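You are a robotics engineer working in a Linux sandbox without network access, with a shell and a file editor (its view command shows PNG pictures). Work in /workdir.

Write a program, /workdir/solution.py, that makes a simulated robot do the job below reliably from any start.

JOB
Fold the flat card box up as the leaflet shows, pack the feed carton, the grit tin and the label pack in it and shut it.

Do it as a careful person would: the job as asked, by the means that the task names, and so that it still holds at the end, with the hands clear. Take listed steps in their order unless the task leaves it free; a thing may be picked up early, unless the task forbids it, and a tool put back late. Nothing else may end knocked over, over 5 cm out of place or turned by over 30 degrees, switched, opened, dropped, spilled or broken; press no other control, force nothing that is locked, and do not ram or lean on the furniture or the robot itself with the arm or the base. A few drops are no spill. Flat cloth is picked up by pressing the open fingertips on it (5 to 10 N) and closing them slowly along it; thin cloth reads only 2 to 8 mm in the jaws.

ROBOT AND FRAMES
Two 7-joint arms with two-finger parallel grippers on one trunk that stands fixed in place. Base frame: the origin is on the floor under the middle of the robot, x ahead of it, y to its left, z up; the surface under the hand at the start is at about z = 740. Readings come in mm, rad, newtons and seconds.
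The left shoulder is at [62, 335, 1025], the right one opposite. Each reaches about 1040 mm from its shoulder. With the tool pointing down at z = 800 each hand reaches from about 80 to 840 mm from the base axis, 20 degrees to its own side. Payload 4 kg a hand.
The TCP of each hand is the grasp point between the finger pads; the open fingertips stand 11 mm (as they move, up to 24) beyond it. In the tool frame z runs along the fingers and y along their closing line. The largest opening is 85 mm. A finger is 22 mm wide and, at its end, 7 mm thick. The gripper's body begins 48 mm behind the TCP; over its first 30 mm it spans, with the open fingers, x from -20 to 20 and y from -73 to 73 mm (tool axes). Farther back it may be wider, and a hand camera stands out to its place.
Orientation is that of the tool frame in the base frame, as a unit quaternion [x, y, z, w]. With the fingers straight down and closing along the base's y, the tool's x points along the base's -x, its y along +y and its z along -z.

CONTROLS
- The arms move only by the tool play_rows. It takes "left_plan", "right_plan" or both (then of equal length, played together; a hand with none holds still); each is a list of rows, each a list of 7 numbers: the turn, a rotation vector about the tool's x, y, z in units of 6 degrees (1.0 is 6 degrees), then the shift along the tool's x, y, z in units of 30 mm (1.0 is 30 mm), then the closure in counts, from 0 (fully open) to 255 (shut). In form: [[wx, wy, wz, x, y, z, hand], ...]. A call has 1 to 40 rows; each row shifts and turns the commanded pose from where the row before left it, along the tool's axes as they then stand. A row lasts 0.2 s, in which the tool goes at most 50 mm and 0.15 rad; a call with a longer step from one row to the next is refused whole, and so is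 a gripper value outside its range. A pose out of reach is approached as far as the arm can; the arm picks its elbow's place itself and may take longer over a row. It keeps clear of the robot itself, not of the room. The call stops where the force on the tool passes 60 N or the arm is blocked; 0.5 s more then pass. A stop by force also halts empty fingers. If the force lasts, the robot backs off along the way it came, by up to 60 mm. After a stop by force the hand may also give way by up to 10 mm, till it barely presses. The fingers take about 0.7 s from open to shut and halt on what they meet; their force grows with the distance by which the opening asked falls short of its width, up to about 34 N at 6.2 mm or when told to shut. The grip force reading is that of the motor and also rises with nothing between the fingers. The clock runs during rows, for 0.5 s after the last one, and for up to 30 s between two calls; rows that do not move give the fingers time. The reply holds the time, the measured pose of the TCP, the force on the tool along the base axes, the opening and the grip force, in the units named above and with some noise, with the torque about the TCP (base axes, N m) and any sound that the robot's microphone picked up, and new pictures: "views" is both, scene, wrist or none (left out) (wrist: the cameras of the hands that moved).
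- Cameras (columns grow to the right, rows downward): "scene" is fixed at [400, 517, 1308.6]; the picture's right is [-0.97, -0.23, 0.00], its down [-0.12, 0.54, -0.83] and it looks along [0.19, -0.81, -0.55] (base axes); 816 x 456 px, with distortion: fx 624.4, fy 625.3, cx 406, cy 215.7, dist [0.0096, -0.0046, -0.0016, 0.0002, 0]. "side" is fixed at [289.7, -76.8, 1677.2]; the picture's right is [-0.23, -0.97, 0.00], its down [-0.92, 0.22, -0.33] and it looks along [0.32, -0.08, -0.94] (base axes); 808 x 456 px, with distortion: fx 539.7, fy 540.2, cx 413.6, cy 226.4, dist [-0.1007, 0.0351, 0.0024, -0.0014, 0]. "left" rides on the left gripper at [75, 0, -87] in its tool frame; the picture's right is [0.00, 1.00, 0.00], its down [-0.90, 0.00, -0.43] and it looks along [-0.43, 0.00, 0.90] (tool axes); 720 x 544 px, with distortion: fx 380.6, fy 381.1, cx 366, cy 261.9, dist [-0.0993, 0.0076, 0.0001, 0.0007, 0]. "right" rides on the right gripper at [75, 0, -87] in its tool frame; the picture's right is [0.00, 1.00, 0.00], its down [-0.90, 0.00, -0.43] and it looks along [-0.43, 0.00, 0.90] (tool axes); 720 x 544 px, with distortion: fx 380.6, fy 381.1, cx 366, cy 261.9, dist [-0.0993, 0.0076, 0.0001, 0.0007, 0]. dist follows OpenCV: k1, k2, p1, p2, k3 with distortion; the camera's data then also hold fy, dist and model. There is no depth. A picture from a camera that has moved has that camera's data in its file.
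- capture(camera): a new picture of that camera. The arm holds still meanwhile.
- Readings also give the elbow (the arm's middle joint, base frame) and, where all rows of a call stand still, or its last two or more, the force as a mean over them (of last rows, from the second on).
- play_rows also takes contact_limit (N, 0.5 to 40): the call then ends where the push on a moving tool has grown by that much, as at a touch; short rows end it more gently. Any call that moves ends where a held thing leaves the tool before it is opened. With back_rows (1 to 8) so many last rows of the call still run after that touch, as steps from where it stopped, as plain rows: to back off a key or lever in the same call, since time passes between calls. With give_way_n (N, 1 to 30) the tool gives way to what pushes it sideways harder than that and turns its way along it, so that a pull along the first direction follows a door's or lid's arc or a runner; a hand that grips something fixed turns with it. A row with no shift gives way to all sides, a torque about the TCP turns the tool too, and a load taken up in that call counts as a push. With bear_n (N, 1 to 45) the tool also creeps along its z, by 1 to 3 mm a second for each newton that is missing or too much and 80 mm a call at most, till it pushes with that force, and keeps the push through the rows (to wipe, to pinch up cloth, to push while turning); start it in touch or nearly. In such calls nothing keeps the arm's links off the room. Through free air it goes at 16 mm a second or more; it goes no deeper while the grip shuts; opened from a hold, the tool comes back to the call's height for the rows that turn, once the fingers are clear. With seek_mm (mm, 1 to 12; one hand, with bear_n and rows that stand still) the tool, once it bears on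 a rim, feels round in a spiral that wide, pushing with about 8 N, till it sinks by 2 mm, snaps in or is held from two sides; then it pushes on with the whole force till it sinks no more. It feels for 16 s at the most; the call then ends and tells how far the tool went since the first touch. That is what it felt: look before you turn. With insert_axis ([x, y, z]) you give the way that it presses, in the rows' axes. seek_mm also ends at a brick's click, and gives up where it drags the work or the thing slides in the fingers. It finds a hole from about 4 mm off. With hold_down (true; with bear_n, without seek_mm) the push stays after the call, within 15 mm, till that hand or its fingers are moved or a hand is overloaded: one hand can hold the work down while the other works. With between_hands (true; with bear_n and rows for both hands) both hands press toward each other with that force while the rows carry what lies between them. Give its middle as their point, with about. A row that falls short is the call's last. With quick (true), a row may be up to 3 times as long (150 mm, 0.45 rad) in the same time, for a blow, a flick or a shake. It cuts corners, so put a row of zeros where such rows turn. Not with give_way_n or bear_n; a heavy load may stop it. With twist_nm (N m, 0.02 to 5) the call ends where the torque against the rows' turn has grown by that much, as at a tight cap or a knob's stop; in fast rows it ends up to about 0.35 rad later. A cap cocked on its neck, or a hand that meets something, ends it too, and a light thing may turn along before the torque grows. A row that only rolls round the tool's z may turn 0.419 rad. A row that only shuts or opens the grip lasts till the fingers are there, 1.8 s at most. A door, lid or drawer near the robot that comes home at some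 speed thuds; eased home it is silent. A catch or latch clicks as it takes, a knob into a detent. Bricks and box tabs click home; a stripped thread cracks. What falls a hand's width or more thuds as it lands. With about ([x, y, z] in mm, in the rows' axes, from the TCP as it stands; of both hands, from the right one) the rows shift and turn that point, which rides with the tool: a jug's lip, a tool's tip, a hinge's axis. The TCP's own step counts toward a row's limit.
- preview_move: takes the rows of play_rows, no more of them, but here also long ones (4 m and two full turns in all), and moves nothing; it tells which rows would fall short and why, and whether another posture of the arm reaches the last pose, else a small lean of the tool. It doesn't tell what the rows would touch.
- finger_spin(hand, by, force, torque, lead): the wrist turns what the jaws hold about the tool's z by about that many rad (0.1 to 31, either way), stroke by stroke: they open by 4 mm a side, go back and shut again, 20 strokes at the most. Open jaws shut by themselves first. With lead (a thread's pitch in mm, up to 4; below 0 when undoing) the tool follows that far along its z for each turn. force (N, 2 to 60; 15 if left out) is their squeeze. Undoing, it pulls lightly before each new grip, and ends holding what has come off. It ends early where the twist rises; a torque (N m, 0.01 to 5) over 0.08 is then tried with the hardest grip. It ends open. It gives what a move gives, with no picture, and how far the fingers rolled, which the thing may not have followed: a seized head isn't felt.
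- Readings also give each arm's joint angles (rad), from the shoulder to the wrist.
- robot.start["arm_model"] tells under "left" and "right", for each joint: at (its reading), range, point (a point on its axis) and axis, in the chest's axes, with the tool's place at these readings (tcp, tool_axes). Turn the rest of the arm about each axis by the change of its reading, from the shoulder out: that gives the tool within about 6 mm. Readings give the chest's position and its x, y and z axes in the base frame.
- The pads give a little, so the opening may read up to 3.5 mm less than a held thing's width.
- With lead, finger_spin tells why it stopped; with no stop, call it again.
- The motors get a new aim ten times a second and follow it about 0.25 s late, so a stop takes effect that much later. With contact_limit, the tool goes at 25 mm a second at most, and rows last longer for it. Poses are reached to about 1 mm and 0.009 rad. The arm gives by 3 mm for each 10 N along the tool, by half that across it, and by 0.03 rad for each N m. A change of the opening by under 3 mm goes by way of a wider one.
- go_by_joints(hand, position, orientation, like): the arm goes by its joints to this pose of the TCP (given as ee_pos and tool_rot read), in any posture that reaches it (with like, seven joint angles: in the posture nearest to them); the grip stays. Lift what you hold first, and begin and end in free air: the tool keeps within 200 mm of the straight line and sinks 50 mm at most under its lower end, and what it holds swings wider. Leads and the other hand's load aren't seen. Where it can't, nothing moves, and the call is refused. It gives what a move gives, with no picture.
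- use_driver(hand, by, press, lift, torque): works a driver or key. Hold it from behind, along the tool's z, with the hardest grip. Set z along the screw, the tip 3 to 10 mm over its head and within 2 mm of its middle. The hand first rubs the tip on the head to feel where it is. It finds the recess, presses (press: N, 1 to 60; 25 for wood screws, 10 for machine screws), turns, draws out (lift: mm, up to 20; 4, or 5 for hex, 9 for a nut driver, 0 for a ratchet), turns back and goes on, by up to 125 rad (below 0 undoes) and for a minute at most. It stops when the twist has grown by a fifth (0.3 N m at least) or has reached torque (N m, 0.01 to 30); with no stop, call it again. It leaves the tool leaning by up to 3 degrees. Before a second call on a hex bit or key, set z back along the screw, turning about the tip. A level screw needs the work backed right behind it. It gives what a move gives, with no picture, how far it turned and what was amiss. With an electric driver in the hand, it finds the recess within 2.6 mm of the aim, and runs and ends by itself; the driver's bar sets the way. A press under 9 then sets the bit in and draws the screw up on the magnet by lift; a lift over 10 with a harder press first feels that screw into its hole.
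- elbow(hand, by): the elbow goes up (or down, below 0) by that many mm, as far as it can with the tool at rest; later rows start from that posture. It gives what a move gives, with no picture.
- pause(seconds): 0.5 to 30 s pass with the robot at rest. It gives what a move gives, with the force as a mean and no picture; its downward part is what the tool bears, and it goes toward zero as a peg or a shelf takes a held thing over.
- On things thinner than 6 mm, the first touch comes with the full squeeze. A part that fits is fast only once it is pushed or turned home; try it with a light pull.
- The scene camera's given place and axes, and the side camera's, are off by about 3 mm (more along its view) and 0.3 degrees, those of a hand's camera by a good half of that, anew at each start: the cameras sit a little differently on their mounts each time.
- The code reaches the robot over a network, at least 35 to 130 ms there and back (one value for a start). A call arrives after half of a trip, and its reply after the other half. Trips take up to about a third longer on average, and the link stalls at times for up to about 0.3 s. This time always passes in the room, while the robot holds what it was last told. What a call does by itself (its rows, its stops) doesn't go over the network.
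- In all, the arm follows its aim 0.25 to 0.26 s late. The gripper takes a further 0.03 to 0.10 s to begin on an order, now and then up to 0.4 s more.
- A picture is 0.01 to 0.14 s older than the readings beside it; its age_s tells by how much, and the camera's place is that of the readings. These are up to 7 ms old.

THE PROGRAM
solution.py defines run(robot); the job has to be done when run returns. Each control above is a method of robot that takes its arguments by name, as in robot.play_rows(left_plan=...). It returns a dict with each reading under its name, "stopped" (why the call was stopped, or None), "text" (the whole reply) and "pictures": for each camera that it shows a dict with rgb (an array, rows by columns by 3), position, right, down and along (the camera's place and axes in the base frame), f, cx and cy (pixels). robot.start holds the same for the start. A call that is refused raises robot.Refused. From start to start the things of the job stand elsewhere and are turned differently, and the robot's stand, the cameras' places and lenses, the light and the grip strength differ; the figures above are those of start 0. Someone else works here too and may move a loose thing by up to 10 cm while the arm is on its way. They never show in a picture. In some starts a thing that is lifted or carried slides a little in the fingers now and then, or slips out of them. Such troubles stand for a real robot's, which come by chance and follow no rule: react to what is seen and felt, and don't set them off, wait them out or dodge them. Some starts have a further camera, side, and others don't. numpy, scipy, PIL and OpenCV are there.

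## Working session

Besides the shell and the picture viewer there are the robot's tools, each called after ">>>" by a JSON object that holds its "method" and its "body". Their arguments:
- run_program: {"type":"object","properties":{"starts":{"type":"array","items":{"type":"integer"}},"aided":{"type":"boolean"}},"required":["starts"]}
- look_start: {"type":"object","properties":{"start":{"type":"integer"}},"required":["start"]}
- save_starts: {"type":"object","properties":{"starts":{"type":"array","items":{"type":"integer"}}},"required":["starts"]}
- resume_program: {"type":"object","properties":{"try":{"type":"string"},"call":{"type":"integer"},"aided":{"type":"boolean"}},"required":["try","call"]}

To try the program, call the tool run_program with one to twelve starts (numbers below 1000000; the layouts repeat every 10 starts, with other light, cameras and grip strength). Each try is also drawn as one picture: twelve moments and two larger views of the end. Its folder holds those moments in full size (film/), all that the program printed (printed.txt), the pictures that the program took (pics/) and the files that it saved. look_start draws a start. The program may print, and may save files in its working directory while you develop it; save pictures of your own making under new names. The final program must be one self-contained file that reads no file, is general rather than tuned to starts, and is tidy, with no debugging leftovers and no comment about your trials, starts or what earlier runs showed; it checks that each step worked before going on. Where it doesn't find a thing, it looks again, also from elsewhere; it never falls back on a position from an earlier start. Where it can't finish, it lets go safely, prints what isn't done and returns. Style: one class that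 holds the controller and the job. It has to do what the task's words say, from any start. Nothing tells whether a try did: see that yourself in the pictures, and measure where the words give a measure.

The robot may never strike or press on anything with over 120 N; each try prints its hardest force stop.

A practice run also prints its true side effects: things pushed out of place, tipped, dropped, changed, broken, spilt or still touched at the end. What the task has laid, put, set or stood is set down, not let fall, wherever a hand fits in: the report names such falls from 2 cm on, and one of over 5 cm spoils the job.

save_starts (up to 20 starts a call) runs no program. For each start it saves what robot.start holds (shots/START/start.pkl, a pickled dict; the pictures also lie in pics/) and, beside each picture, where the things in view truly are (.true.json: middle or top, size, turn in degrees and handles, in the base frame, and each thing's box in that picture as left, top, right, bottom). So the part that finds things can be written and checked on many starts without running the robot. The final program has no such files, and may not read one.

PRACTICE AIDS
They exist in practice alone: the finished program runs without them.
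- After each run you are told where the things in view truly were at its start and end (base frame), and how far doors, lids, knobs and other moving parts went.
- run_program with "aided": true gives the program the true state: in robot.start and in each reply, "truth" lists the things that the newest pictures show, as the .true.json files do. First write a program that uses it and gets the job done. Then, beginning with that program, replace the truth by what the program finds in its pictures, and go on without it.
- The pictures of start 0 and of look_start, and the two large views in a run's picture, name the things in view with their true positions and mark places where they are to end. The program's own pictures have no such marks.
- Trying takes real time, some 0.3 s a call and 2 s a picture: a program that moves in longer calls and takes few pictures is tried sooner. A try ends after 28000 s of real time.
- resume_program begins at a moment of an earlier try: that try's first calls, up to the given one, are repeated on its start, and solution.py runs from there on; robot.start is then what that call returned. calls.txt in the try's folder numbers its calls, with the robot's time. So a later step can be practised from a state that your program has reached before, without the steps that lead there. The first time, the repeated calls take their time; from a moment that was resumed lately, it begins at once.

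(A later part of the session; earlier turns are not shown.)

```bash
cd /workdir; wc -l src/*; cat src/a_head.py src/b_arms.py
```

```text
  186 src/a_head.py
  130 src/b_arms.py
  222 src/c_eyes.py
  195 src/d_look.py
  260 src/e_fold.py
  136 src/f_pack.py
   81 src/g_shut.py
   35 src/h_job.py
 1245 total
"""Folds a flat card mailer box, packs three things in it and shuts it, with two arms.

Box frame (mm): origin on the table under the middle of the box floor, X across the blank away
from the robot, Y along it toward the lid, Z up. Angles are in degrees. The "front" hand is the
one on the side of the front wall, the "back" hand the one on the side of the lid.
"""
import collections
import itertools
import re

import cv2
import numpy as np
from scipy.spatial.transform import Rotation

X, Y, Z = np.eye(3)
HANDS = ("left", "right")
SHOULDERS = {"left": np.array([62.0, 335.0, 1025.0]), "right": np.array([62.0, -335.0, 1025.0])}
POSTURE = [0.2, 0.5, -0.48, 1.9, 0.1, 0.7, 0.0]
TIP_TO_WRIST = 333.0
SHORTEST_ARM, LONGEST_ARM = 265.0, 720.0  # from shoulder to wrist
NEAREST_WRIST = 250.0
GIVE = np.array([0.85, 0.85, 0.35])  # mm per newton at the fingertips, along the tool's axes
CARD = 3.0
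WALL_TOP = 52.0

# Length, width and height of the things to pack, and where in the box each is to lie.
ITEMS = {"label pack": (100, 26, 18), "grit tin": (50, 50, 18), "feed carton": (75, 36, 18)}
SPOTS = {"label pack": (17, -35), "grit tin": (-42, 8), "feed carton": (29, 12)}
CARRY = 60  # how high a thing is carried
FINGER_ROOM = -15  # nearer to the front wall than this Y, the jaws can't open round a thing

# Places from which a hand's camera looks over the table: ahead of the robot and to the hand's side.
OVERLOOKS = ((484, 200), (540, 330), (400, 130))

# The part of the room that is mapped from above: least x and y, size and cell.
MAP_CORNER = np.array([200.0, -760.0])
MAP_SIZE = np.array([840.0, 1320.0])
CELL = 2.0

# A hand's pose in the box frame: the middle between the fingertips, the way the fingers point,
# the side the camera is on, and the opening.
Pose = collections.namedtuple("Pose", "tip along camera gap", defaults=(-Z, X, 0.0))

# How a thing is taken: the hand, its turn from the thing's length, and its leans along and across that.
Grasp = collections.namedtuple("Grasp", "hand spin pitch roll")


class Setback(Exception):
    """A step didn't go as planned."""


def sin(angle):
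    return np.sin(np.radians(angle))


def cos(angle):
    return np.cos(np.radians(angle))


def point(x, y, z):
    return np.array([x, y, z], float)


def unit(vector):
    return np.asarray(vector, float) / np.linalg.norm(vector)


def turn(axis, angle):
    return cv2.Rodrigues(unit(axis) * np.radians(angle))[0]


def down(toward_y=0.0, toward_x=0.0):
    """The direction of a tool that points down and leans its tip toward Y and X."""
    return point(sin(toward_x), sin(toward_y) * cos(toward_x), -cos(toward_y) * cos(toward_x))


def ray(angle):
    """The direction in the Y-Z plane that rises by the angle from Y."""
    return point(0, cos(angle), sin(angle))


def tool_axes(along, camera):
    """The rotation of a tool that points along one direction and has its camera toward another."""
    along = unit(along)
    camera = unit(camera - along * (camera @ along))
    return np.column_stack([camera, np.cross(along, camera), along])


def shifted(pose, shift):
    return pose._replace(tip=pose.tip + shift)


def fingertip_reach(gap):
    """How far the fingertips stand beyond the TCP at an opening."""
    return np.sqrt(57.5 ** 2 - (gap / 2 - 5.7) ** 2) - 33.6


def gripper_points(pose):
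    """Points on the outside of fingers, gripper body, camera and wrist at a pose."""
    back = np.arange(0, 81, 5)
    thick = np.interp(back, [0, 45, 80], [11, 14, 20])
    wide = np.interp(back, [0, 45, 80], [pose.gap / 2 + 7, pose.gap / 2 + 28, max(62, pose.gap / 2 + 33)])
    local = [(i * x, j * y, -z) for x, y, z in zip(thick, wide, back) for i in (-1, 1) for j in (-1, 1)]
    local += [(x, y, -z) for x, z in ((65, 106), (100, 110), (100, 139), (-56, 110), (82, 166)) for y in (-22, 22)]
    local += [(0, y, -166) for y in (-48, 48)]
    return pose.tip + np.array(local) @ tool_axes(pose.along, pose.camera).T


def on_lid(wall, lid, distance, flap=None):
    """A point on the outside of the lid, so far from its crease, and the outward normal there.

    With an angle for the flap, the point lies on the flap.
    """
    crease, slope = point(0, 71.5, CARD / 2) + 49 * ray(wall), wall + lid
    if flap is not None:
        crease, slope = crease + 133 * ray(slope), slope + flap
    return crease + distance * ray(slope) + CARD / 2 * ray(slope - 90), ray(slope - 90)


def blank_panels():
    """The panels of the blank: parent, a point of the crease, the way to the free edge, outline."""
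    def across(*rows):
        return list(rows) + [(-x, y) for x, y in rows[::-1]]

    panels = {
        "floor": (None, None, None, across((81.5, -71.5), (81.5, 71.5))),
        "front wall": ("floor", -71.5 * Y, -Y, across((82.5, -71.5), (82.5, -120.5))),
        "wall top": ("front wall", -120.5 * Y, -Y, across((78, -120.5), (78, -127))),
        "inner wall": ("wall top", -127 * Y, -Y, across((78, -127), (76, -173.5))),
        "back wall": ("floor", 71.5 * Y, Y, across((81.5, 71.5), (81.5, 120.5))),
        "lid": ("back wall", 120.5 * Y, Y, across((77, 120.5), (77, 253.5))),
        "flap": ("lid", 253.5 * Y, Y, across((72, 253.5), (60, 294.5))),
    }
    for name, sign in (("near", -1), ("far", 1)):
        out, side = sign * X, name + " side"
        for part, parent, crease, way, outline in (
                ("side", "floor", 81.5 * out, out, [(81.5, -68.5), (130, -68.5), (130, 68.5), (81.5, 68.5)]),
                ("front ear", side, -68.5 * Y, -Y,
                 [(84.5, -68.5), (128, -68.5), (128, -107.5), (118, -127.5), (84.5, -127.5)]),
                ("back ear", side, 68.5 * Y, Y, [(84.5, 68.5), (128, 68.5), (128, 104), (118, 124), (84.5, 124)]),
                ("tab", "inner wall", None, None, [(28, -173), (61, -173), (60, -176.5), (29, -176.5)]),
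                ("wing", "lid", 77 * out, out,
                 [(77, 128), (85, 129), (95, 135), (102, 143), (110, 156), (118, 172), (118, 232), (77, 247)])):
            panels[f"{name} {part}"] = (parent, crease, way, [(sign * x, y) for x, y in outline])
    return panels


PANELS = blank_panels()

# The creases that the tabs of the inner wall hold fast, and their angles then.
DOUBLE_WALL = {"front wall": 90, "wall top": 85, "inner wall": 95, "near side": 90, "far side": 90,
               "near front ear": 90, "far front ear": 90}

# For each stage, the outermost poses that the box's place has to leave room and reach for.
STAGE_POSES = {
    "far side": [("either", Pose(point(147, 45, 1))), ("either", Pose(point(147, -45, 1)))],
    "front ears": [("front", Pose(point(114, -68, 26), gap=66))],
    "front wall": [("front", Pose(point(0, -190, 1), camera=-Y)), ("front", Pose(point(0, -109, 47), down(52), gap=85)),
                   ("front", Pose(point(6, -67, 20), down(0, 55), gap=8))],
    "back ears": [("back", Pose(point(114, 68, 26), gap=66))],
    "wings": [("back", Pose(point(135, 210, 1), down(-10))), ("back", Pose(point(-135, 210, 1), down(-10))),
              ("back", Pose(point(0, 311, 1), camera=Y)), ("front", Pose(point(0, 160, 6), down(22)))],
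    "lid": [("back", Pose(point(0, 213, 27), down(-60))), ("back", Pose(point(0, 95, 198), down(24))),
            ("front", Pose(point(0, -66, 56), down(62)))],
    "packing": [("front", Pose(point(30, 12, 60))), ("back", Pose(point(20, -15, 60)))],
}


class BoxPacker:
    """The controller of both arms, the eyes and the job."""

    def __init__(self, robot):
        self.robot, self.reading = robot, robot.start
        self.aim = {hand: self.measured(hand) for hand in HANDS}
        self.gap = dict.fromkeys(HANDS, 85.0)
        self.holder = None
        self.clicks = 0
        self.mirror, self.front, self.back = 1, "right", "left"
        self.table_colour = {hand: [-0.17, -0.06, 170] for hand in HANDS}
        self.ground = self.relief = None
        self.found, self.locked = set(), set()
        # All that is measured: the table's height, the creases' angles, each hand camera's error
        # on its mount, and the places of the things.
        self.state = {"table": 740.0, **dict.fromkeys(PANELS, 0.0),
                      **dict.fromkeys(itertools.product(HANDS, range(6)), 0.0),
                      **dict.fromkeys(itertools.product(["box", *ITEMS], ("x", "y", "z", "yaw")), 0.0)}

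    # ------------------------------------------------------------------ arms

    def measured(self, hand):
        """Position and rotation of the TCP in the base frame."""
        return (np.array(self.reading[hand + "_ee_pos"], float),
                Rotation.from_quat(self.reading[hand + "_tool_rot"]).as_matrix())

    def here(self, hand):
        """The measured pose of a hand in the box frame."""
        (origin, axes), (position, rotation) = self.frame(), self.measured(hand)
        tip = position + rotation[:, 2] * fingertip_reach(self.gap[hand])
        return Pose((tip - origin) @ axes, rotation[:, 2] @ axes, rotation[:, 0] @ axes, self.gap[hand])

    def force(self, hand):
        """The force on a hand in the box frame."""
        return np.array(self.reading[hand + "_force"]) @ self.frame()[1]

    def to_base(self, pose, state=None):
        """A pose as the TCP's position and rotation in the base frame, and the opening."""
        origin, axes = self.frame("box", state)
        rotation = tool_axes(axes @ pose.along, axes @ pose.camera)
        return origin + axes @ pose.tip - rotation[:, 2] * fingertip_reach(pose.gap), rotation, pose.gap

    def note(self, reply):
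        self.reading = reply
        self.clicks += sum(line.count("click") for line in reply["text"].splitlines() if "heard" in line)
        return reply

    def follow(self, hand, goals, step=35, carrying=False, **options):
        """Takes the TCP along straight lines through base-frame goals, in rows of at most step mm.

        Tells whether a touch, asked for by contact_limit, ended the move.
        """
        (position, rotation), rows, track = self.aim[hand], [], []
        for goal, facing, gap in goals:
            spin = Rotation.from_matrix(rotation.T @ facing).as_rotvec()
            count = int(max(np.linalg.norm(goal - position) / step, np.linalg.norm(spin) / 0.12)) + 1
            shift, closure = (goal - position) / count, np.clip((85.5 - gap) / 0.335, 0, 255)
            for _ in range(count):
                rows.append(np.r_[np.degrees(spin / count) / 6, shift @ rotation / 30, closure].tolist())
                position, rotation = position + shift, rotation @ cv2.Rodrigues(spin / count)[0]
                track.append((position, rotation, gap))
        for first in range(0, len(rows), 40):
            reply = self.note(self.robot.play_rows(**{hand + "_plan": rows[first:first + 40]}, **options))
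            *self.aim[hand], self.gap[hand] = track[:first + 40][-1]
            if reply["stopped"]:
                self.aim = {each: self.measured(each) for each in HANDS}
                if "contact_limit" in options and "as was asked" in reply["text"]:
                    return True
                row = re.search(r"stopped in row (\d+)", reply["text"])
                if carrying or not row or "left the tool" not in reply["text"]:
                    raise Setback(reply["stopped"])
                # Pinched card has slid out of the jaws, as it may; the stop has eased the other hand too.
                if self.holder:
                    self.bear(*self.holder)
                return self.follow(hand, track[first + int(row.group(1)) - 1:], step, **options)
            if "out of reach" in reply["text"]:
                self.aim[hand] = self.measured(hand)
                return self.follow(hand, track[first + 40:], step, carrying, **options)
        return False

    def move(self, hand, *poses, **options):
        return self.follow(hand, [self.to_base(pose) for pose in poses], **options)

    def set_gap(self, hand, gap):
        self.follow(hand, [(*self.aim[hand], gap)] * 3)

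    def travel(self, hand, goal, height=110, **options):
        """Goes up, over and down to a pose in free air, and corrects the aim by the measured pose there."""
        over = [shifted(pose, max(0, height - pose.tip[2]) * Z) for pose in (self.here(hand), goal)]
        self.move(hand, *over, goal, goal, **options)
        (aim, rotation), (position, facing) = self.aim[hand], self.measured(hand)
        share = 1 if np.linalg.norm(position - aim) > 4 else 0.25
        spin = Rotation.from_matrix(rotation.T @ facing).as_rotvec()
        self.aim[hand] = aim + share * (position - aim), rotation @ cv2.Rodrigues(share * spin)[0]

    def bear(self, hand, force):
        """Presses the fingertips straight down on what is just under them with that force."""
        axes = self.frame()[1]
        for _ in range(8):
            felt, (position, rotation) = self.force(hand), self.aim[hand]
            if np.linalg.norm(force * Z - felt) < 2 + 0.1 * force:
                return
            shift = 3 * Z if felt[2] < 2 else rotation @ (GIVE * (axes @ (force * Z - felt) @ rotation))
            self.follow(hand, [(position - shift, rotation, 0)], step=6)
        if self.force(hand)[2] < 0.7 * force:
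            raise Setback("nothing to bear on")

    def hold(self, hand, spot, lean, force):
        """Holds the box down at a spot, with shut fingers that lean their tips toward Y."""
        pose = Pose(spot + 7 * abs(sin(lean)) * Z, down(lean))
        self.travel(hand, shifted(pose, 15 * Z))
        self.move(hand, shifted(pose, -2 * Z), step=6)
        self.holder = hand, force
        self.bear(hand, force)
        if abs(self.here(hand).tip[2] - pose.tip[2]) > 6:
            raise Setback("the holding hand isn't on the card")

    def let_go(self):
        """Eases the holding hand without dragging the box, and lifts it off."""
        if self.holder:
            hand, self.holder = self.holder[0], None
            self.move(hand, self.here(hand), shifted(self.here(hand), 20 * Z), step=8)

    def lookout(self, hand):
        """The pose over its own end of the box where a hand waits, and from where it sees the box."""
        y, lean = (-170, 18) if hand == self.front else (250, -18)
        return Pose(point(-68, y, 195), down(lean, 19))

    def park(self, *hands):
        for hand in hands:
            if np.linalg.norm(self.here(hand).tip - self.lookout(hand).tip) > 25:
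                self.travel(hand, self.lookout(hand), 170)

    def retreat(self):
        """Takes both hands off the box, from wherever they are."""
        if self.ground is None:
            return
        self.let_go()
        for hand in sorted(HANDS, key=lambda each: -self.here(each).tip[2]):
            here = self.here(hand)
            if self.reading[hand + "_finger_gap"] > 1.5 and here.tip[2] < 150:
                here = here._replace(gap=min(85, self.reading[hand + "_finger_gap"] + 10))
            try:
                self.move(hand, here, here, here, shifted(here, -30 * here.along), step=12)
                self.park(hand)
            except Setback as setback:
                print(f"The {hand} hand was stopped on its way out: {setback}")
```

```bash
cd /workdir; cat src/c_eyes.py src/d_look.py
```

```text
    # ------------------------------------------------------------------ pictures

    def make_view(self, hand, picture):
        """Takes the lens's distortion out of a picture and sorts its pixels by colour."""
        lens = np.array([[picture["f"], 0, picture["cx"]], [0, picture.get("fy", picture["f"]), picture["cy"]], [0, 0, 1]])
        pinhole = lens * [[0.9, 1, 1], [1, 0.9, 1], [1, 1, 1]]
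        rgb = cv2.undistort(np.ascontiguousarray(picture["rgb"]), lens,
                            np.array(picture.get("dist", np.zeros(5)), float), None, pinhole)
        rgb = cv2.GaussianBlur(rgb.astype(np.float32), (0, 0), 0.7)
        red, green = np.moveaxis(-np.diff(np.log(rgb + 8), axis=2), 2, 0)
        light = rgb.max(axis=2)
        bluish = (red < -0.05) & (red > -0.4) & (green < 0.05) & (light > 70)
        if bluish.mean() > 0.03:
            self.table_colour[hand] = [np.median(part[bluish]) for part in (red, green, light)]
        table_red, table_green, table_light = self.table_colour[hand]
        warm = (red - table_red + green - table_green) / 0.7
        hue = red - table_red - green + table_green
        lit = light > 0.3 * table_light
        plain = lit & (hue > -0.3) & (hue < 0.2)
        leaf = (light > 0.12 * table_light) & (hue < -0.2) & (red - table_red < 0.12)
        yellow = lit & ~leaf & (red - table_red > 0.1)
        pale = plain & (light > 0.75 * table_light)
        # Each map is +1 on its thing, -1 on what may lie round it and 0 where that can't be told.
        maps = {
            "box": np.where(plain, np.clip(2 * warm - 1, -1, 1), 0),
            "label pack": np.where(yellow, np.clip((-hue - 0.45) / 0.15, -1, 1), -1.0 * lit),
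            "grit tin": np.where(lit, np.clip((hue - 0.3) / 0.15, -1, 1), 0),
            "feed carton": np.where(leaf, 1, np.where(pale, np.clip(2.2 - np.abs(warm - 0.57) / 0.12, -1, 1), -1.0 * plain)),
            "green": leaf,
        }
        # The blur of a picture's colours eats into yellow.
        maps["label pack"] = cv2.dilate(maps["label pack"], cv2.getStructuringElement(cv2.MORPH_ELLIPSE, (5, 5)))
        view = {"hand": hand, "lens": pinhole, "place": np.array(picture["position"], float),
                "axes": np.array([picture["right"], picture["down"], picture["along"]], float),
                "maps": {name: values.astype(np.float32) for name, values in maps.items()}}
        if self.ground is not None:
            # Card is told by its colour only against the bare table.
            rows, columns = np.indices(light.shape)
            rays = np.dstack([columns, rows, np.ones_like(rows)]) @ np.linalg.inv(pinhole).T @ view["axes"]
            hits = view["place"] + rays * (self.state["table"] - view["place"][2]) / np.minimum(rays[..., 2:], -0.01)
            view["maps"]["box"] *= self.read_map(self.ground, hits)
        return view

    @staticmethod
    def project(view, points, state):
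        """Pixels of base-frame points, with what is known of the camera's error on its mount."""
        error = np.array([state[view["hand"], i] for i in range(6)])
        local = (points - view["place"]) @ view["axes"].T - error[:3]
        local = local + np.cross(np.radians(error[3:]), local)
        return (local @ view["lens"].T)[..., :2] / np.maximum(local[..., 2:], 10)

    @staticmethod
    def sample(values, pixels):
        pixels = pixels.astype(np.float32)
        return cv2.remap(values, pixels[..., 0], pixels[..., 1], cv2.INTER_LINEAR)

    @staticmethod
    def read_map(values, points):
        """The values of a map of the room under base-frame points."""
        cells = np.clip(np.round((points[..., :2] - MAP_CORNER) / CELL).astype(int), 0, np.array(values.shape) - 1)
        return values[cells[..., 0], cells[..., 1]]

    def from_above(self, view, name, height, cell):
        """One of a view's maps laid on a level plane; rows run along x and columns along y."""
        grid = np.meshgrid(*[np.arange(a, a + n, cell) for a, n in zip(MAP_CORNER, MAP_SIZE)], indexing="ij")
        points = np.stack([*grid, np.full_like(grid[0], self.state["table"] + height)], axis=-1)
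        return self.sample(view["maps"][name], self.project(view, points, self.state))

    # ------------------------------------------------------------------ models and their fit to pictures

    def frame(self, thing="box", state=None):
        """Origin and axes of a thing. The box's axes are mirrored where its lid lies to the right."""
        state = state or self.state
        axes = turn(Z, state[thing, "yaw"])
        if thing == "box":
            axes = axes * [self.mirror, 1, 1]
        return np.array([state[thing, "x"], state[thing, "y"], state["table"] + state[thing, "z"]]), axes

    @staticmethod
    def folded(state):
        """The corners of each panel in the box frame, with the creases at the state's angles."""
        placed, solids = {None: (np.eye(3), np.zeros(3))}, {}
        for name, (parent, crease, way, outline) in PANELS.items():
            rotation, shift = placed[parent]
            if crease is not None:
                pivot, bend = crease + CARD / 2 * Z, turn(np.cross(way, Z), state[name])
                rotation, shift = rotation @ bend, shift + rotation @ (pivot - bend @ pivot)
            placed[name] = rotation, shift
            solids[name] = np.array([(x, y, z) for z in (0, CARD) for x, y in outline]) @ rotation.T + shift
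        return solids

    def solids(self, thing, state=None, as_seen=True):
        """A thing as convex solids in the base frame. The tin is known by the red disc on its top."""
        state = state or self.state
        origin, axes = self.frame(thing, state)
        if thing == "box":
            parts = self.folded(state).values()
        elif thing == "grit tin":
            radius, levels = (19, [18]) if as_seen else (25, [0, 18])
            parts = [np.array([(radius * cos(a), radius * sin(a), z) for z in levels for a in range(0, 360, 20)])]
        else:
            parts = [(np.array(list(itertools.product((-0.5, 0.5), (-0.5, 0.5), (0, 1)))) * ITEMS[thing])]
        return [origin + part @ axes.T for part in parts]

    @staticmethod
    def cover(shape, outlines):
        """The mask of the convex hulls of some sets of pixels."""
        mask = np.zeros(shape, np.uint8)
        for pixels in outlines:
            hull = cv2.convexHull(np.round(np.clip(pixels, -5000, 5000) * 8).astype(np.int32))
            cv2.fillConvexPoly(mask, hull, 1, shift=3)
        return mask

    def edge_matches(self, thing, view, span):
        """Looks across the model's outline for the thing's edge, up to span pixels away.

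        Gives the corners that each point lies between, its share of the second, the outward
        normal and the way to the edge; and how many points the picture speaks against.
        """
        values = view["maps"][thing]
        outlines = [self.project(view, part, self.state) for part in self.solids(thing)]
        corners, found, first = np.vstack(outlines), [], 0
        for pixels in outlines:
            hull = cv2.convexHull(pixels.astype(np.float32), returnPoints=False).ravel()
            for a, b in zip(hull, np.roll(hull, -1)):
                along = pixels[b] - pixels[a]
                count = int(min(np.linalg.norm(along), 600) / 5 + 0.7)
                normal = np.array([along[1], -along[0]]) / max(np.linalg.norm(along), 1e-6)
                found += [(first + a, first + b, (i + 0.5) / count, *normal) for i in range(count)]
            first += len(pixels)
        found = np.array(found).reshape(-1, 5)
        if not len(found):
            return np.zeros((0, 6)), 0
        share, normals = found[:, 2:3], found[:, 3:]
        points = corners[found[:, 0].astype(int)] * (1 - share) + corners[found[:, 1].astype(int)] * share
        line = points[:, None] + np.arange(-span - 5, span + 6)[:, None] * normals[:, None]
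        middle = span + 5
        outer = self.sample(self.cover(values.shape, outlines), line[:, middle + 2:middle + 8]).max(axis=1) == 0
        windows = np.lib.stride_tricks.sliding_window_view(self.sample(values, line), 11, axis=1)
        inside, outside = windows[..., :3].mean(axis=2), windows[..., 8:].mean(axis=2)
        steep = windows[..., 2:5].mean(axis=2) - windows[..., 6:9].mean(axis=2)
        score = np.where((inside > 0.35) & (outside < -0.35), steep - 0.02 * np.abs(np.arange(-span, span + 1)), -9)
        rows, best = np.arange(len(found)), score.argmax(axis=1)
        high, low = inside[rows, best], outside[rows, best]
        level = np.clip((windows[rows, best, 3:8] - low[:, None]) / np.maximum(high - low, 0.1)[:, None], 0, 1)
        good = outer & (score[rows, best] > 0.6)
        against = outer & ~good & ((inside[:, span] < -0.6) | (outside[:, span] > 0.8))
        return np.column_stack([found, best - span + level.sum(axis=1) - 2.5])[good], against.sum()

    def fit(self, thing, views, free=None, spans=(12, 6, 3, 3)):
        """Fits a thing's place, and the free values within their given spreads, to its outline.

        Gives the share of the visible outline that agrees.
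        """
        spreads = {(thing, "x"): 20, (thing, "y"): 20, (thing, "yaw"): 10, **(free or {})}
        keys, scale = list(spreads), np.array(list(spreads.values()), float)
        start = np.array([self.state[key] for key in keys])
        for span in spans:
            states = [self.state] + [{**self.state, key: self.state[key] + 0.05} for key in keys]
            models = [np.vstack(self.solids(thing, state)) for state in states]
            slopes, misses, against = [], [], 0
            for view in views:
                matches, wrong = self.edge_matches(thing, view, span)
                pixels = np.array([self.project(view, model, state) for model, state in zip(models, states)])
                moved, share = (pixels[1:] - pixels[0]) / 0.05, matches[:, 2:3]
                moved = moved[:, matches[:, 0].astype(int)] * (1 - share) + moved[:, matches[:, 1].astype(int)] * share
                slopes.append((moved * matches[:, 3:5]).sum(axis=2).T)
                misses.append(matches[:, 5])
                against += wrong
            slopes, misses = np.vstack(slopes), np.concatenate(misses)
            if len(misses) < (40 if thing == "box" else 10):
                return 0.0
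            values, step = np.array([self.state[key] for key in keys]), np.zeros(len(keys))
            for _ in range(4):
                weights = 0.2 / (1 + ((misses - slopes @ step) / (span / 3)) ** 2)
                step = np.linalg.solve(slopes.T @ (slopes * weights[:, None]) + np.diag(scale ** -2),
                                       slopes.T @ (misses * weights) + (start - values) / scale ** 2)
            self.state.update(zip(keys, values + step))
        return float((np.abs(misses - slopes @ step) < 2.5).sum() / (len(misses) + against))

    def search(self, thing, views, turns, within=None):
        """Slides and turns the thing's outline over the table and leaves it where it matches best."""
        cell, band, half, height = (4, 4, 90, CARD) if thing == "box" else (1.5, 5, 50, ITEMS[thing][2])
        height += self.state[thing, "z"]
        maps = np.array([self.from_above(view, thing, height, cell) for view in views])
        seen = np.pad(maps.sum(axis=0) / np.maximum((maps != 0).sum(axis=0), 1), half).astype(np.float32)
        allowed = np.ones(maps.shape[1:], bool)
        if thing == "feed carton":
            green = np.max([self.from_above(view, "green", height, cell) for view in views], axis=0)
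            allowed = cv2.blur(green, (25, 25)) > 0.12
        origin, lens, best = self.frame(thing)[0], views[0]["place"], (-1.0, None, None)
        if within:
            rows, columns = np.indices(allowed.shape) * cell + (MAP_CORNER - origin[:2])[:, None, None]
            allowed &= np.hypot(rows, columns) < within
        for yaw in self.state[thing, "yaw"] + np.array(turns):
            outlines = []
            for part in self.solids(thing, {**self.state, (thing, "yaw"): yaw}):
                if thing == "box":
                    part = lens + (part - lens) * (lens[2] - origin[2] - height) / (lens[2] - part[:, 2:])
                outlines.append(((part - origin)[:, :2] / cell + half)[:, ::-1])
            mask = self.cover((2 * half + 1,) * 2, outlines)
            disc = cv2.getStructuringElement(cv2.MORPH_ELLIPSE, (2 * band + 1,) * 2)
            inside, ring = mask - 0.7 * cv2.erode(mask, disc), cv2.dilate(mask, disc) - mask
            pattern = (inside / inside.sum() - ring / ring.sum()).astype(np.float32) / 2
            scores = np.where(allowed, cv2.matchTemplate(seen, pattern, cv2.TM_CCORR), -1)
            if scores.max() > best[0]:
                best = scores.max(), MAP_CORNER + cell * np.array(np.unravel_index(scores.argmax(), scores.shape)), yaw
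        if best[0] < (0.3 if thing == "box" else 0.4):
            return 0.0
        self.state.update({(thing, "x"): best[1][0], (thing, "y"): best[1][1], (thing, "yaw"): best[2]})
        return float(best[0])

    def scan(self, view, panels, angles):
        """Sets creases to the angle at which the box's outline covers most card and least table."""
        values, expected = view["maps"]["box"], self.state[panels[0]]

        def agreement(angle):
            state = {**self.state, **dict.fromkeys(panels, angle)}
            mask = self.cover(values.shape, [self.project(view, part, state) for part in self.solids("box", state)])
            return values[mask > 0].sum() - abs(angle - expected)

        self.state.update(dict.fromkeys(panels, float(max(angles, key=agreement))))

    # ------------------------------------------------------------------ looking

    def view(self, hand):
        return self.make_view(hand, self.robot.capture(camera=hand)["pictures"][hand])

    def view_from(self, hand, pose, height=170):
        if np.linalg.norm(self.here(hand).tip - pose.tip) > 8:
            self.travel(hand, pose, height)
        return self.view(hand)

    def overlook(self, hand, ahead, aside):
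        """The pose, so far ahead of the robot and to the hand's own side, that shows the whole depth of the table."""
        origin, axes = self.frame()
        tip = point(ahead, np.sign(SHOULDERS[hand][1]) * aside, self.state["table"] + 271)
        return Pose((tip - origin) @ axes, down(0, 36) @ axes, X @ axes)

    def survey(self):
        """Turns both cameras forward, finds the blank and the things, and maps the table."""
        views = [self.make_view(hand, self.robot.start["pictures"][hand]) for hand in HANDS]
        for spot in OVERLOOKS:
            for hand in sorted(HANDS, key=lambda each: -abs(self.measured(each)[0][1])):
                position, rotation, _ = self.to_base(self.overlook(hand, *spot))
                self.note(self.robot.go_by_joints(hand=hand, position=position.tolist(), like=POSTURE,
                                                  orientation=Rotation.from_matrix(rotation).as_quat().tolist()))
                self.aim[hand] = position, rotation
                self.set_gap(hand, 0)
            views += [self.view(hand) for hand in HANDS]
            if self.search("box", views[-2:], range(0, 360, 4)) and self.fit("box", views[-2:]) > 0.7:
                break
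        else:
            raise Setback("the flat box isn't in sight")
        if cos(self.state["box", "yaw"]) < 0:
            self.mirror, self.front, self.back = -1, "left", "right"
        for thing in ITEMS:
            if not self.locate(thing, views[-2:]):
                self.find(thing)
        self.map_table(views)
        self.calibrate(views)

    def map_table(self, views):
        """Maps where the table is bare, and how high what stands on or beside it may be."""
        maps = np.array([self.from_above(view, "box", 0, CELL) for view in views])
        bare = ((maps < -0.5).any(axis=0)).astype(np.uint8)
        bare = cv2.morphologyEx(bare, cv2.MORPH_OPEN, np.ones((5, 5), np.uint8))
        _, labels, sizes, _ = cv2.connectedComponentsWithStats(bare)
        bare = np.isin(labels, 1 + np.flatnonzero(sizes[1:, cv2.CC_STAT_AREA] > 0.1 * sizes[1:, cv2.CC_STAT_AREA].max()))
        top = self.cover(bare.shape, [np.argwhere(bare)[:, ::-1]]) > 0
        loose = self.cover(bare.shape, [self.on_map(part) for thing in ["box", *self.found]
                                        for part in self.solids(thing, as_seen=False)])
        self.ground = top & (bare | (cv2.dilate(loose, np.ones((17, 17), np.uint8)) > 0))
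        self.ground = cv2.morphologyEx(self.ground.astype(np.uint8), cv2.MORPH_CLOSE, np.ones((9, 9), np.uint8)) > 0
        # Before the table there is nothing. What hides it from some place on may lean back from there.
        rows = np.arange(len(top))[:, None]
        last_bare = np.maximum.accumulate(np.where(self.ground, rows, -1), axis=0)
        leaning = np.where(last_bare < 0, 45, np.minimum(1.7 * CELL * (rows - last_bare) + 8, 250))
        self.relief = np.where(self.ground | (rows < np.flatnonzero(top.any(axis=1))[0] + 15), 0, leaning)

    def calibrate(self, views):
        """Feels the table's height, and fits the cameras' errors to all views of the flat blank."""
        hand = max(HANDS, key=lambda each: self.spare_reach(each, Pose(point(0, 0, 0))))
        self.park(self.front, self.back)
        self.look(hand)
        self.travel(hand, Pose(30 * Z))
        if not self.move(hand, Pose(-25 * Z), contact_limit=4):
            raise Setback("no table under the blank")
        self.bear(hand, 8)
        self.state["table"] += self.here(hand).tip[2] - CARD
        views = views + [self.view_from(each, self.lookout(each)) for each in (hand, *set(HANDS) - {hand})]
        self.find_box(views[-1])
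        state, steady = dict(self.state), []
        for view in views:
            if self.fit("box", [view]) > 0.8 and np.linalg.norm(self.frame()[0] - self.frame("box", state)[0]) < 7:
                steady.append(view)
            self.state = dict(state)
        errors = {(each, i): 1.5 if i < 3 else 0.18 for each in HANDS for i in range(6)}
        if steady:
            self.fit("box", steady, errors)

    def find_box(self, view, *creases):
        """Fits the box to a view and measures the named creases anew.

        Where that fails it searches for a box that has been moved, and then measures all creases.
        """
        before = dict(self.state)
        loose = [name for name, (_, crease, _, _) in PANELS.items() if crease is not None and name not in self.locked]
        for moved, measure in ((False, creases), (True, creases), (False, 2 * loose)):
            if not moved or self.search("box", [view], range(-48, 49, 4), within=160):
                self.fit("box", [view], spans=(12, 6))
                for panels in measure:
                    self.scan(view, panels.split("+"), range(0, 112, 3))
                bent = {name: 3 for name in loose if self.state[name] > 8 and "ear" not in name}
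                if self.fit("box", [view], bent, spans=(6, 3, 3)) > 0.75:
                    return True
            self.state = dict(before)
        return False

    def look(self, hand, *creases):
        """Measures the box's place, and the named creases, with a hand's camera."""
        for shift in (0 * X, point(70, 0, 50), point(-40, 0, 90)):
            view = self.view_from(hand, shifted(self.lookout(hand), shift))
            if self.find_box(view, *creases):
                return view
        raise Setback("the box can't be made out")

    def locate(self, thing, views, within=None):
        """Finds a thing to pack in the views; its place stays as it was where they don't show it."""
        before = dict(self.state)
        turns = [0] if thing == "grit tin" else range(-90, 90, 10)
        if self.search(thing, views, turns, within) and self.fit(thing, views, spans=(8, 4, 3)) > 0.55:
            self.found.add(thing)
            return True
        self.state = before
        return False

    def find(self, thing):
        """Looks all over the table for a thing."""
        for spot, hand in itertools.product(OVERLOOKS, HANDS):
            self.park(*set(HANDS) - {hand})
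            if self.locate(thing, [self.view_from(hand, self.overlook(hand, *spot))]):
                return
        raise Setback(f"the {thing} isn't in sight")

    # ------------------------------------------------------------------ room and reach

    @staticmethod
    def on_map(points):
        """Base-frame points as pixels of a map of the room."""
        return ((points[:, :2] - MAP_CORNER) / CELL)[:, ::-1]

    def heights(self, things, margin):
        """The map of heights over the table, with some things on it and all grown by a margin."""
        heights = self.relief.astype(np.float32)
        for thing in things:
            for part in self.solids(thing, as_seen=False):
                top = part[:, 2].max() - self.state["table"]
                heights = np.maximum(heights, top * self.cover(heights.shape, [self.on_map(part)]))
        size = 2 * round(margin / CELL) + 1
        return cv2.dilate(heights.astype(np.float32), cv2.getStructuringElement(cv2.MORPH_ELLIPSE, (size, size)))

    def placed(self, points, places=None):
        """Box-frame points in the base frame, for each of some places (x, y, yaw) of the box."""
        if places is None:
            origin, axes = self.frame()
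            return origin + points @ axes.T
        (x, y, yaw), (across, along, up) = places.T[..., None], (points * [self.mirror, 1, 1]).T
        return np.stack(np.broadcast_arrays(x + across * cos(yaw) - along * sin(yaw),
                                            y + across * sin(yaw) + along * cos(yaw), self.state["table"] + up), axis=-1)

    def spare_reach(self, hand, pose, places=None):
        """How much farther out or in a hand's wrist could go than a pose takes it."""
        wrist = self.placed((pose.tip - TIP_TO_WRIST * unit(pose.along))[None], places)[..., 0, :]
        stretch = np.linalg.norm(wrist - SHOULDERS[hand], axis=-1)
        return np.min([LONGEST_ARM - stretch, stretch - SHORTEST_ARM, wrist[..., 0] - NEAREST_WRIST], axis=0)

    def is_clear(self, points, heights, places=None):
        return (self.read_map(heights, self.placed(points, places)) <= np.maximum(points[:, 2], 0)).all(axis=-1)

    def stage_fits(self, stage, places, heights):
        """For each place of the box, the least spare reach in a stage; below 0 where it can't be done."""
        spare = np.full(len(places), 60.0)
        for role, pose in STAGE_POSES[stage]:
            hands = {"front": [self.front], "back": [self.back], "either": HANDS}[role]
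            spare = np.minimum(spare, np.max([self.spare_reach(hand, pose, places) for hand in hands], axis=0))
            points = gripper_points(pose)
            clear = self.is_clear(points[::3], heights, places) & self.is_clear(points[:4], heights, places)
            if pose.tip[2] < CARD:
                clear &= self.read_map(self.ground, self.placed(points[:4], places)).all(axis=-1)
            spare[~clear] = -100
        return spare

    def choose_place(self, stage):
        """A place for the box that suits this stage and as many later ones as can be, or None to stay."""
        now = np.array([self.state["box", key] for key in ("x", "y", "yaw")])
        square = 180 * round(now[2] / 180)
        places = np.array([now, *itertools.product(range(440, 700, 10), range(-280, 281, 14), range(square - 24, square + 25, 6))])
        outline = np.vstack([np.linspace(part, np.roll(part, 1, axis=0), 5).reshape(-1, 3)
                             for part in self.folded(self.state).values()])
        outline = np.unique(np.round(outline[:, :2] / 12), axis=0) * 12 @ np.eye(2, 3)
        stages = list(STAGE_POSES)[list(STAGE_POSES).index(stage):]
        if self.stage_fits(stage, places[:1], self.heights(self.found, 4))[0] >= 0:
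            return None
        for margin in (16, 10, 4):
            heights = self.heights(self.found, margin)
            able = places[self.stage_fits(stage, places, heights) >= 0]
            able = able[self.read_map(self.ground, self.placed(point(-75, 0, 0)[None], able))[:, 0]]
            able = able[self.is_clear(outline, heights, able)]
            on_the_way = self.heights(self.found, 0)
            for share in (0.25, 0.5, 0.75):
                able = able[self.is_clear(outline, on_the_way, now + share * (able - now))]
            if len(able):
                spare = np.minimum.accumulate([self.stage_fits(each, able, heights) for each in stages])
                merit = np.where(spare >= 0, 100 + spare, 0).sum(axis=0) - np.abs(able[:, 2] - square)
                return able[np.argmax(merit - 0.05 * np.linalg.norm(able - now, axis=1))]
        return None
```

```bash
cd /workdir; cat src/e_fold.py
```

```text
    # ------------------------------------------------------------------ ways to work card

    def make_room(self, stage):
        """Slides the box by its near side to where the stage can be done."""
        for _ in range(3):
            place = self.choose_place(stage)
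            if place is None:
                return
            there = {**self.state, ("box", "x"): place[0], ("box", "y"): place[1], ("box", "yaw"): place[2]}
            pose = Pose(point(-82, 0, 27), down(), Y, 34)
            hand = max(HANDS, key=lambda each: min(self.spare_reach(each, pose), self.spare_reach(each, pose, place[None])[0]))
            pose = pose._replace(camera=Y if hand == self.back else -Y)
            self.let_go()
            self.park(*HANDS)
            self.look(hand)
            self.travel(hand, shifted(pose, 40 * Z))
            self.move(hand, pose, step=15)
            self.set_gap(hand, 0)
            try:
                self.follow(hand, [self.to_base(pose._replace(gap=0), there)], step=14, carrying=True)
                self.state = there
            finally:
                self.set_gap(hand, pose.gap)
            self.look(hand)
            self.park(*HANDS)

    @staticmethod
    def face_at(spot, out, along, camera):
        """The pose of shut fingers whose narrow side, turned away from out, has its end at the spot."""
        return Pose(spot + 11 * np.sign(camera @ out) * tool_axes(along, camera)[:, 0], along, camera)

    def lift_edge(self, hand, crease, out, width, along, camera, clear=0):
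        """Raises a flat panel: the fingers press against its edge and carry it up by friction."""
        lean = turn(np.cross(Z, out), 1.8)
        edge = (crease + width * out) * [1, 1, 0]

        def at(spot):
            return self.face_at(spot, out, lean @ along, lean @ camera)

        self.travel(hand, at(edge + (6 + clear) * out + 22 * Z))
        aim = edge + 5 * out + 0.5 * Z
        self.move(hand, at(edge + (6 + clear) * out + 4 * Z), at(edge + 6 * out + 4 * Z), at(aim), step=15)
        while self.force(hand)[2] < 2.5 and aim[2] > -4:
            aim = aim - 1.5 * Z
            self.move(hand, at(aim))
        for slack in (5, 0, 0, 0, 0):
            push = self.force(hand) @ out
            if push > 13.5:
                break
            aim = aim - out * min(14, 0.9 * (15 - push) + slack)
            self.move(hand, at(aim), step=4)
            if (self.here(hand).tip - at(edge).tip) @ out < -9:
                raise Setback("the fingers didn't meet the edge")
        offset = (self.here(hand).tip - at(edge).tip) @ out
        preload = offset - (aim - edge) @ out
        arc = [edge + (offset - width + (width - preload) * cos(a)) * out + (width - 0.4 * preload) * sin(a) * Z
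               for a in (0, 1, 2, 3.5, 5, 7, 9, 12, *range(15, 56, 4))]
        self.move(hand, *map(at, arc), step=10)
        raised = np.linalg.norm(self.force(hand)) > 4
        self.move(hand, at(edge + (6 + clear / 2) * out + arc[-1][2] * Z), step=10)
        if not raised:
            raise Setback("the edge slid off the fingers")

    def overbend(self, hand, crease, out, width, along, camera, start, top, dwell=0):
        """Pushes a raised panel over past its angle, since card springs back, and eases it back."""
        def at(angle, away=0):
            if angle <= 90:
                spot = crease + ((width - 3) * cos(angle) + 1.5 * sin(angle) + away) * out
                spot[2] = max(3, crease[2] + width * sin(angle) - 12)
            else:
                spot = crease + (width - 10) * (cos(angle) * out + sin(angle) * Z) + 1.5 * (sin(angle) * out - cos(angle) * Z)
            return self.face_at(spot, out, along, camera)

        self.travel(hand, shifted(at(start, 10), 30 * Z), 80)
        self.move(hand, at(start, 10), *map(at, np.arange(start + 20, top, 10)), at(top), at(top), step=20)
        if dwell:
            self.note(self.robot.pause(seconds=dwell))
        self.move(hand, *map(at, np.arange(top, 49, -6)), at(50, 10), step=20)

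    @staticmethod
    def jaws_at(outer, gap, lean):
        """The pose of jaws that close in the Y-Z plane, by the tip of the finger toward -Y."""
        return Pose(np.array(outer, float) + gap / 2 * ray(lean), down(lean), X, gap)

    @staticmethod
    def jaws_between(outer, inner):
        """The pose of jaws whose fingertips are at two points of a Y-Z plane."""
        span = np.array(inner, float) - outer
        return Pose(outer + span / 2, point(0, span[2], -span[1]), X, np.linalg.norm(span))

    # ------------------------------------------------------------------ folding

    def hold_floor(self, hand):
        end = 1 if hand == self.back else -1
        if not self.holder or self.holder[0] != hand:
            self.let_go()
            self.park(*HANDS)
            self.look(hand)
            self.hold(hand, point(0, 45 * end, CARD), -45 * end, 38)

    def fold_side(self, name):
        side, out = name + " side", X if name == "far" else -X
        if name == "far":
            self.make_room("far side")
        ends = {self.front: 1, self.back: -1}
        hand = max(ends, key=lambda each: min(40, self.spare_reach(each, Pose(147 * out + 45 * ends[each] * Y, down(10 * ends[each])))))
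        end, along = ends[hand], down(10 * ends[hand])
        self.hold_floor(self.back if hand == self.front else self.front)
        self.look(hand, side)
        if self.state[side] < 14:
            self.lift_edge(hand, 81.5 * out + point(0, 45 * end, 1.5), out, 48.5, along, X)
            self.state[side] = 25
        if self.state[side] < 81:
            self.overbend(hand, 81.5 * out + point(0, -10 * end, 1.5), out, 48.5, along, X,
                          max(0, self.state[side] - 25), 150, 20)
            self.state[side] = 86
            self.look(hand, side)
        if self.state[side] < 81:
            raise Setback(f"it stands at {self.state[side]:.0f} degrees only")

    def fold_ear(self, name, place):
        """Wraps an ear round the end of its side: one finger stays on the side, one sweeps the ear."""
        ear, sign, end = f"{name} {place} ear", 1 if name == "far" else -1, 1 if place == "back" else -1
        self.make_room(place + " ears")
        if place == "front":
            hand, top = self.front, 150
            self.hold_floor(self.back)
        else:
            hand, top = self.back, 170
            self.hold_front_wall(45, 15)
        self.look(hand)
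        upright = np.clip(self.state[name + " side"], 80, 89)

        def at(angle, gap=None, away=0):
            gap = gap or np.interp(angle, [60, 90, 135, 150, 170], [66, 54, 31, 22, 10])
            slope, half = upright + (89 - upright) * angle / 170, angle / 2
            up, inward = point(sign * cos(slope), 0, sin(slope)), point(-sign * sin(slope), 0, cos(slope))
            middle = inward * cos(half) - end * Y * sin(half)
            radius = (gap / 2 - 1.5 * sin(half)) / cos(half) if angle < 165 else 36
            corner = point(81.5 * sign, 68.5 * end, 1.5) + 24 * up
            return Pose(corner + middle * (radius * sin(half) - 1.5 * cos(half) - 11 - away), -up, -sign * middle, gap)

        sweep = [angle for angle in (*range(0, 151, 15), 160, 170) if angle <= top]
        start, leave = at(0, away=20), at(75, away=6)._replace(gap=68)
        self.travel(hand, shifted(start, -45 * start.along))
        self.move(hand, start, *map(at, sweep), *[at(top)] * 5, step=20)
        self.move(hand, *map(at, sweep[:4:-1]), leave, shifted(leave, -55 * leave.along), step=20)
        self.state[ear] = 0.6 * (top - 13)
        self.look(hand, ear)
        if self.state[ear] < 50:
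            raise Setback("it still sticks out")

    def fold_inner_wall(self):
        hand, crease = self.front, point(0, -127, 1.5)
        self.make_room("front wall")
        self.hold_floor(self.back)
        self.look(hand, "inner wall")
        if self.state["inner wall"] < 14:
            self.lift_edge(hand, crease, -Y, 46.5, -Z, -Y)
        self.overbend(hand, crease + 1.5 * Z, -Y, 46.5, -Z, -Y, 0, 160)
        self.state.update({"wall top": 6, "inner wall": 74})
        self.look(hand, "inner wall")
        if self.state["wall top"] + self.state["inner wall"] < 50:
            raise Setback("it lies too flat")

    def fold_front_wall(self):
        """Stands the front wall up, rolls the inner wall over the ears and locks its tabs."""
        hand = self.front
        self.hold_floor(self.back)
        self.look(hand, "front wall")
        if self.state["front wall"] < 14:
            self.lift_edge(hand, point(0, -71.5, 1.5), -Y, 57, -Z, -Y, clear=25)
            self.state["front wall"] = 25
            self.look(hand, "front wall")
        if self.state["front wall"] < 14:
            raise Setback("it lies too flat")
        self.clicks = 0
        self.travel(hand, self.jaws_at((0, -160, 50), 85, 52))
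        rising = [(0, -71.5 - 29 * cos(a) - 1.5 * sin(a) + a / 22.5, 1.5 + 29 * sin(a) - 1.5 * cos(a)) for a in (35, 50, 65, 80, 90)]
        self.move(hand, *[self.jaws_at(spot, 85, 52) for spot in ((0, -135, 14), (0, -118, 12))], step=30)
        self.move(hand, *[self.jaws_at(spot, 85, 52) for spot in rising], step=5)
        rolling = [self.jaws_at((0, -69, 29), gap, 52) for gap in (75, 65, 58)]
        rolling += [self.jaws_between(point(0, -69, 28), point(0, -66.5 + 29 * cos(a) + 1.5 * sin(a), 57 - 29 * sin(a) + 1.5 * cos(a)))
                    for a in (-15, 0, *range(10, 71, 10))]
        self.move(hand, *[pose for pose in rolling for _ in range(2)], step=15)
        self.move(hand, *[self.jaws_at((0, -74, 28), gap, 0) for gap in (14, 14, 8, 8, 8)])
        for across in (0, 35, -35):
            self.press_tabs(hand, across)
            if self.clicks >= 2:
                break
            self.pinch_low(hand)
        self.move(hand, *[self.here(hand)._replace(gap=35)] * 3, shifted(self.here(hand), 70 * Z)._replace(gap=35))
        self.state.update(DOUBLE_WALL)
        self.look(hand, "front wall")
        if self.state["front wall"] < 80 or self.clicks < 2:
            raise Setback("its tabs haven't clicked home")
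        self.state.update(DOUBLE_WALL)
        self.locked = set(DOUBLE_WALL)

    def pinch_low(self, hand):
        """Pinches the foot of the inner wall against the front wall."""
        self.move(hand, *[self.jaws_at((0, y, z), gap, 0) for y, z, gap in ((-76, 32, 22), (-74, 32, 30), (-74, 24, 34), (-74, 12, 34))], step=15)
        self.move(hand, *[self.jaws_at((0, -73.5, 15.4 - gap / 10), gap, 0) for gap in (28, 24, 20, 16, 12, 8, 0) for _ in range(3)])
        self.move(hand, *[self.jaws_at((0, -74, z), 14, 0) for z in (15.4, 15.4, 15.4, 22)])

    def press_tabs(self, hand, across):
        """With the double wall between the jaws, leans the hand over till its palm bears on the wall's top."""
        def at(height, tilt=55, gap=14, y=-67.0):
            return Pose(point(across + 0.2 * (tilt - 55) + 11 * cos(tilt), y, height + 11 * sin(tilt)), down(0, tilt), X, gap)

        self.move(hand, *[at(20, tilt) for tilt in (15, 30, 45, 55) if down(0, tilt)[0] >= self.here(hand).along[0] - 0.1], at(14))
        self.set_gap(hand, 7.5)
        for height in range(13, -15, -3):
            self.move(hand, at(height, gap=7.5, y=-67.5))
            if self.force(hand)[2] > 45 or self.clicks >= 2:
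                break
        self.set_gap(hand, 20)
        self.move(hand, at(22, y=-68.3, gap=20), step=10)

    def hold_front_wall(self, lean, force):
        if self.holder != (self.front, force):
            self.let_go()
            self.park(*HANDS)
            self.look(self.front)
            self.hold(self.front, point(0, -64.5, WALL_TOP), lean, force)

    def hold_lid(self):
        self.make_room("wings")
        if self.holder != (self.front, 38):
            self.let_go()
            self.park(*HANDS)
            self.look(self.front)
            self.hold(self.front, point(0, 160, CARD), 22, 38)

    def fold_wing(self, name):
        wing, out, hand = name + " wing", X if name == "far" else -X, self.back
        self.hold_lid()
        self.look(hand, wing)
        crease = 77 * out + point(0, 210, 1.5)
        if self.state[wing] < 14:
            self.lift_edge(hand, crease, out, 41, down(-10), X)
            self.state[wing] = 25
        self.overbend(hand, crease, out, 41, down(-10), X, np.clip(self.state[wing] - 25, 0, 50), 165, 3)
        self.state[wing] = 96
        self.look(hand, wing)
        if self.state[wing] < 88:
            raise Setback(f"it stands at {self.state[wing]:.0f} degrees only")

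    def fold_flap(self):
        hand, crease = self.back, point(0, 253.5, 1.5)
        self.hold_lid()
        self.look(hand, "flap")
        if self.state["flap"] < 14:
            self.lift_edge(hand, crease, Y, 41, -Z, Y)
        self.overbend(hand, crease, Y, 41, -Z, Y, 0, 116)
        self.state["flap"] = 58
        self.look(hand, "flap")
        if self.state["flap"] < 40:
            raise Setback(f"it stands at {self.state['flap']:.0f} degrees only")
```

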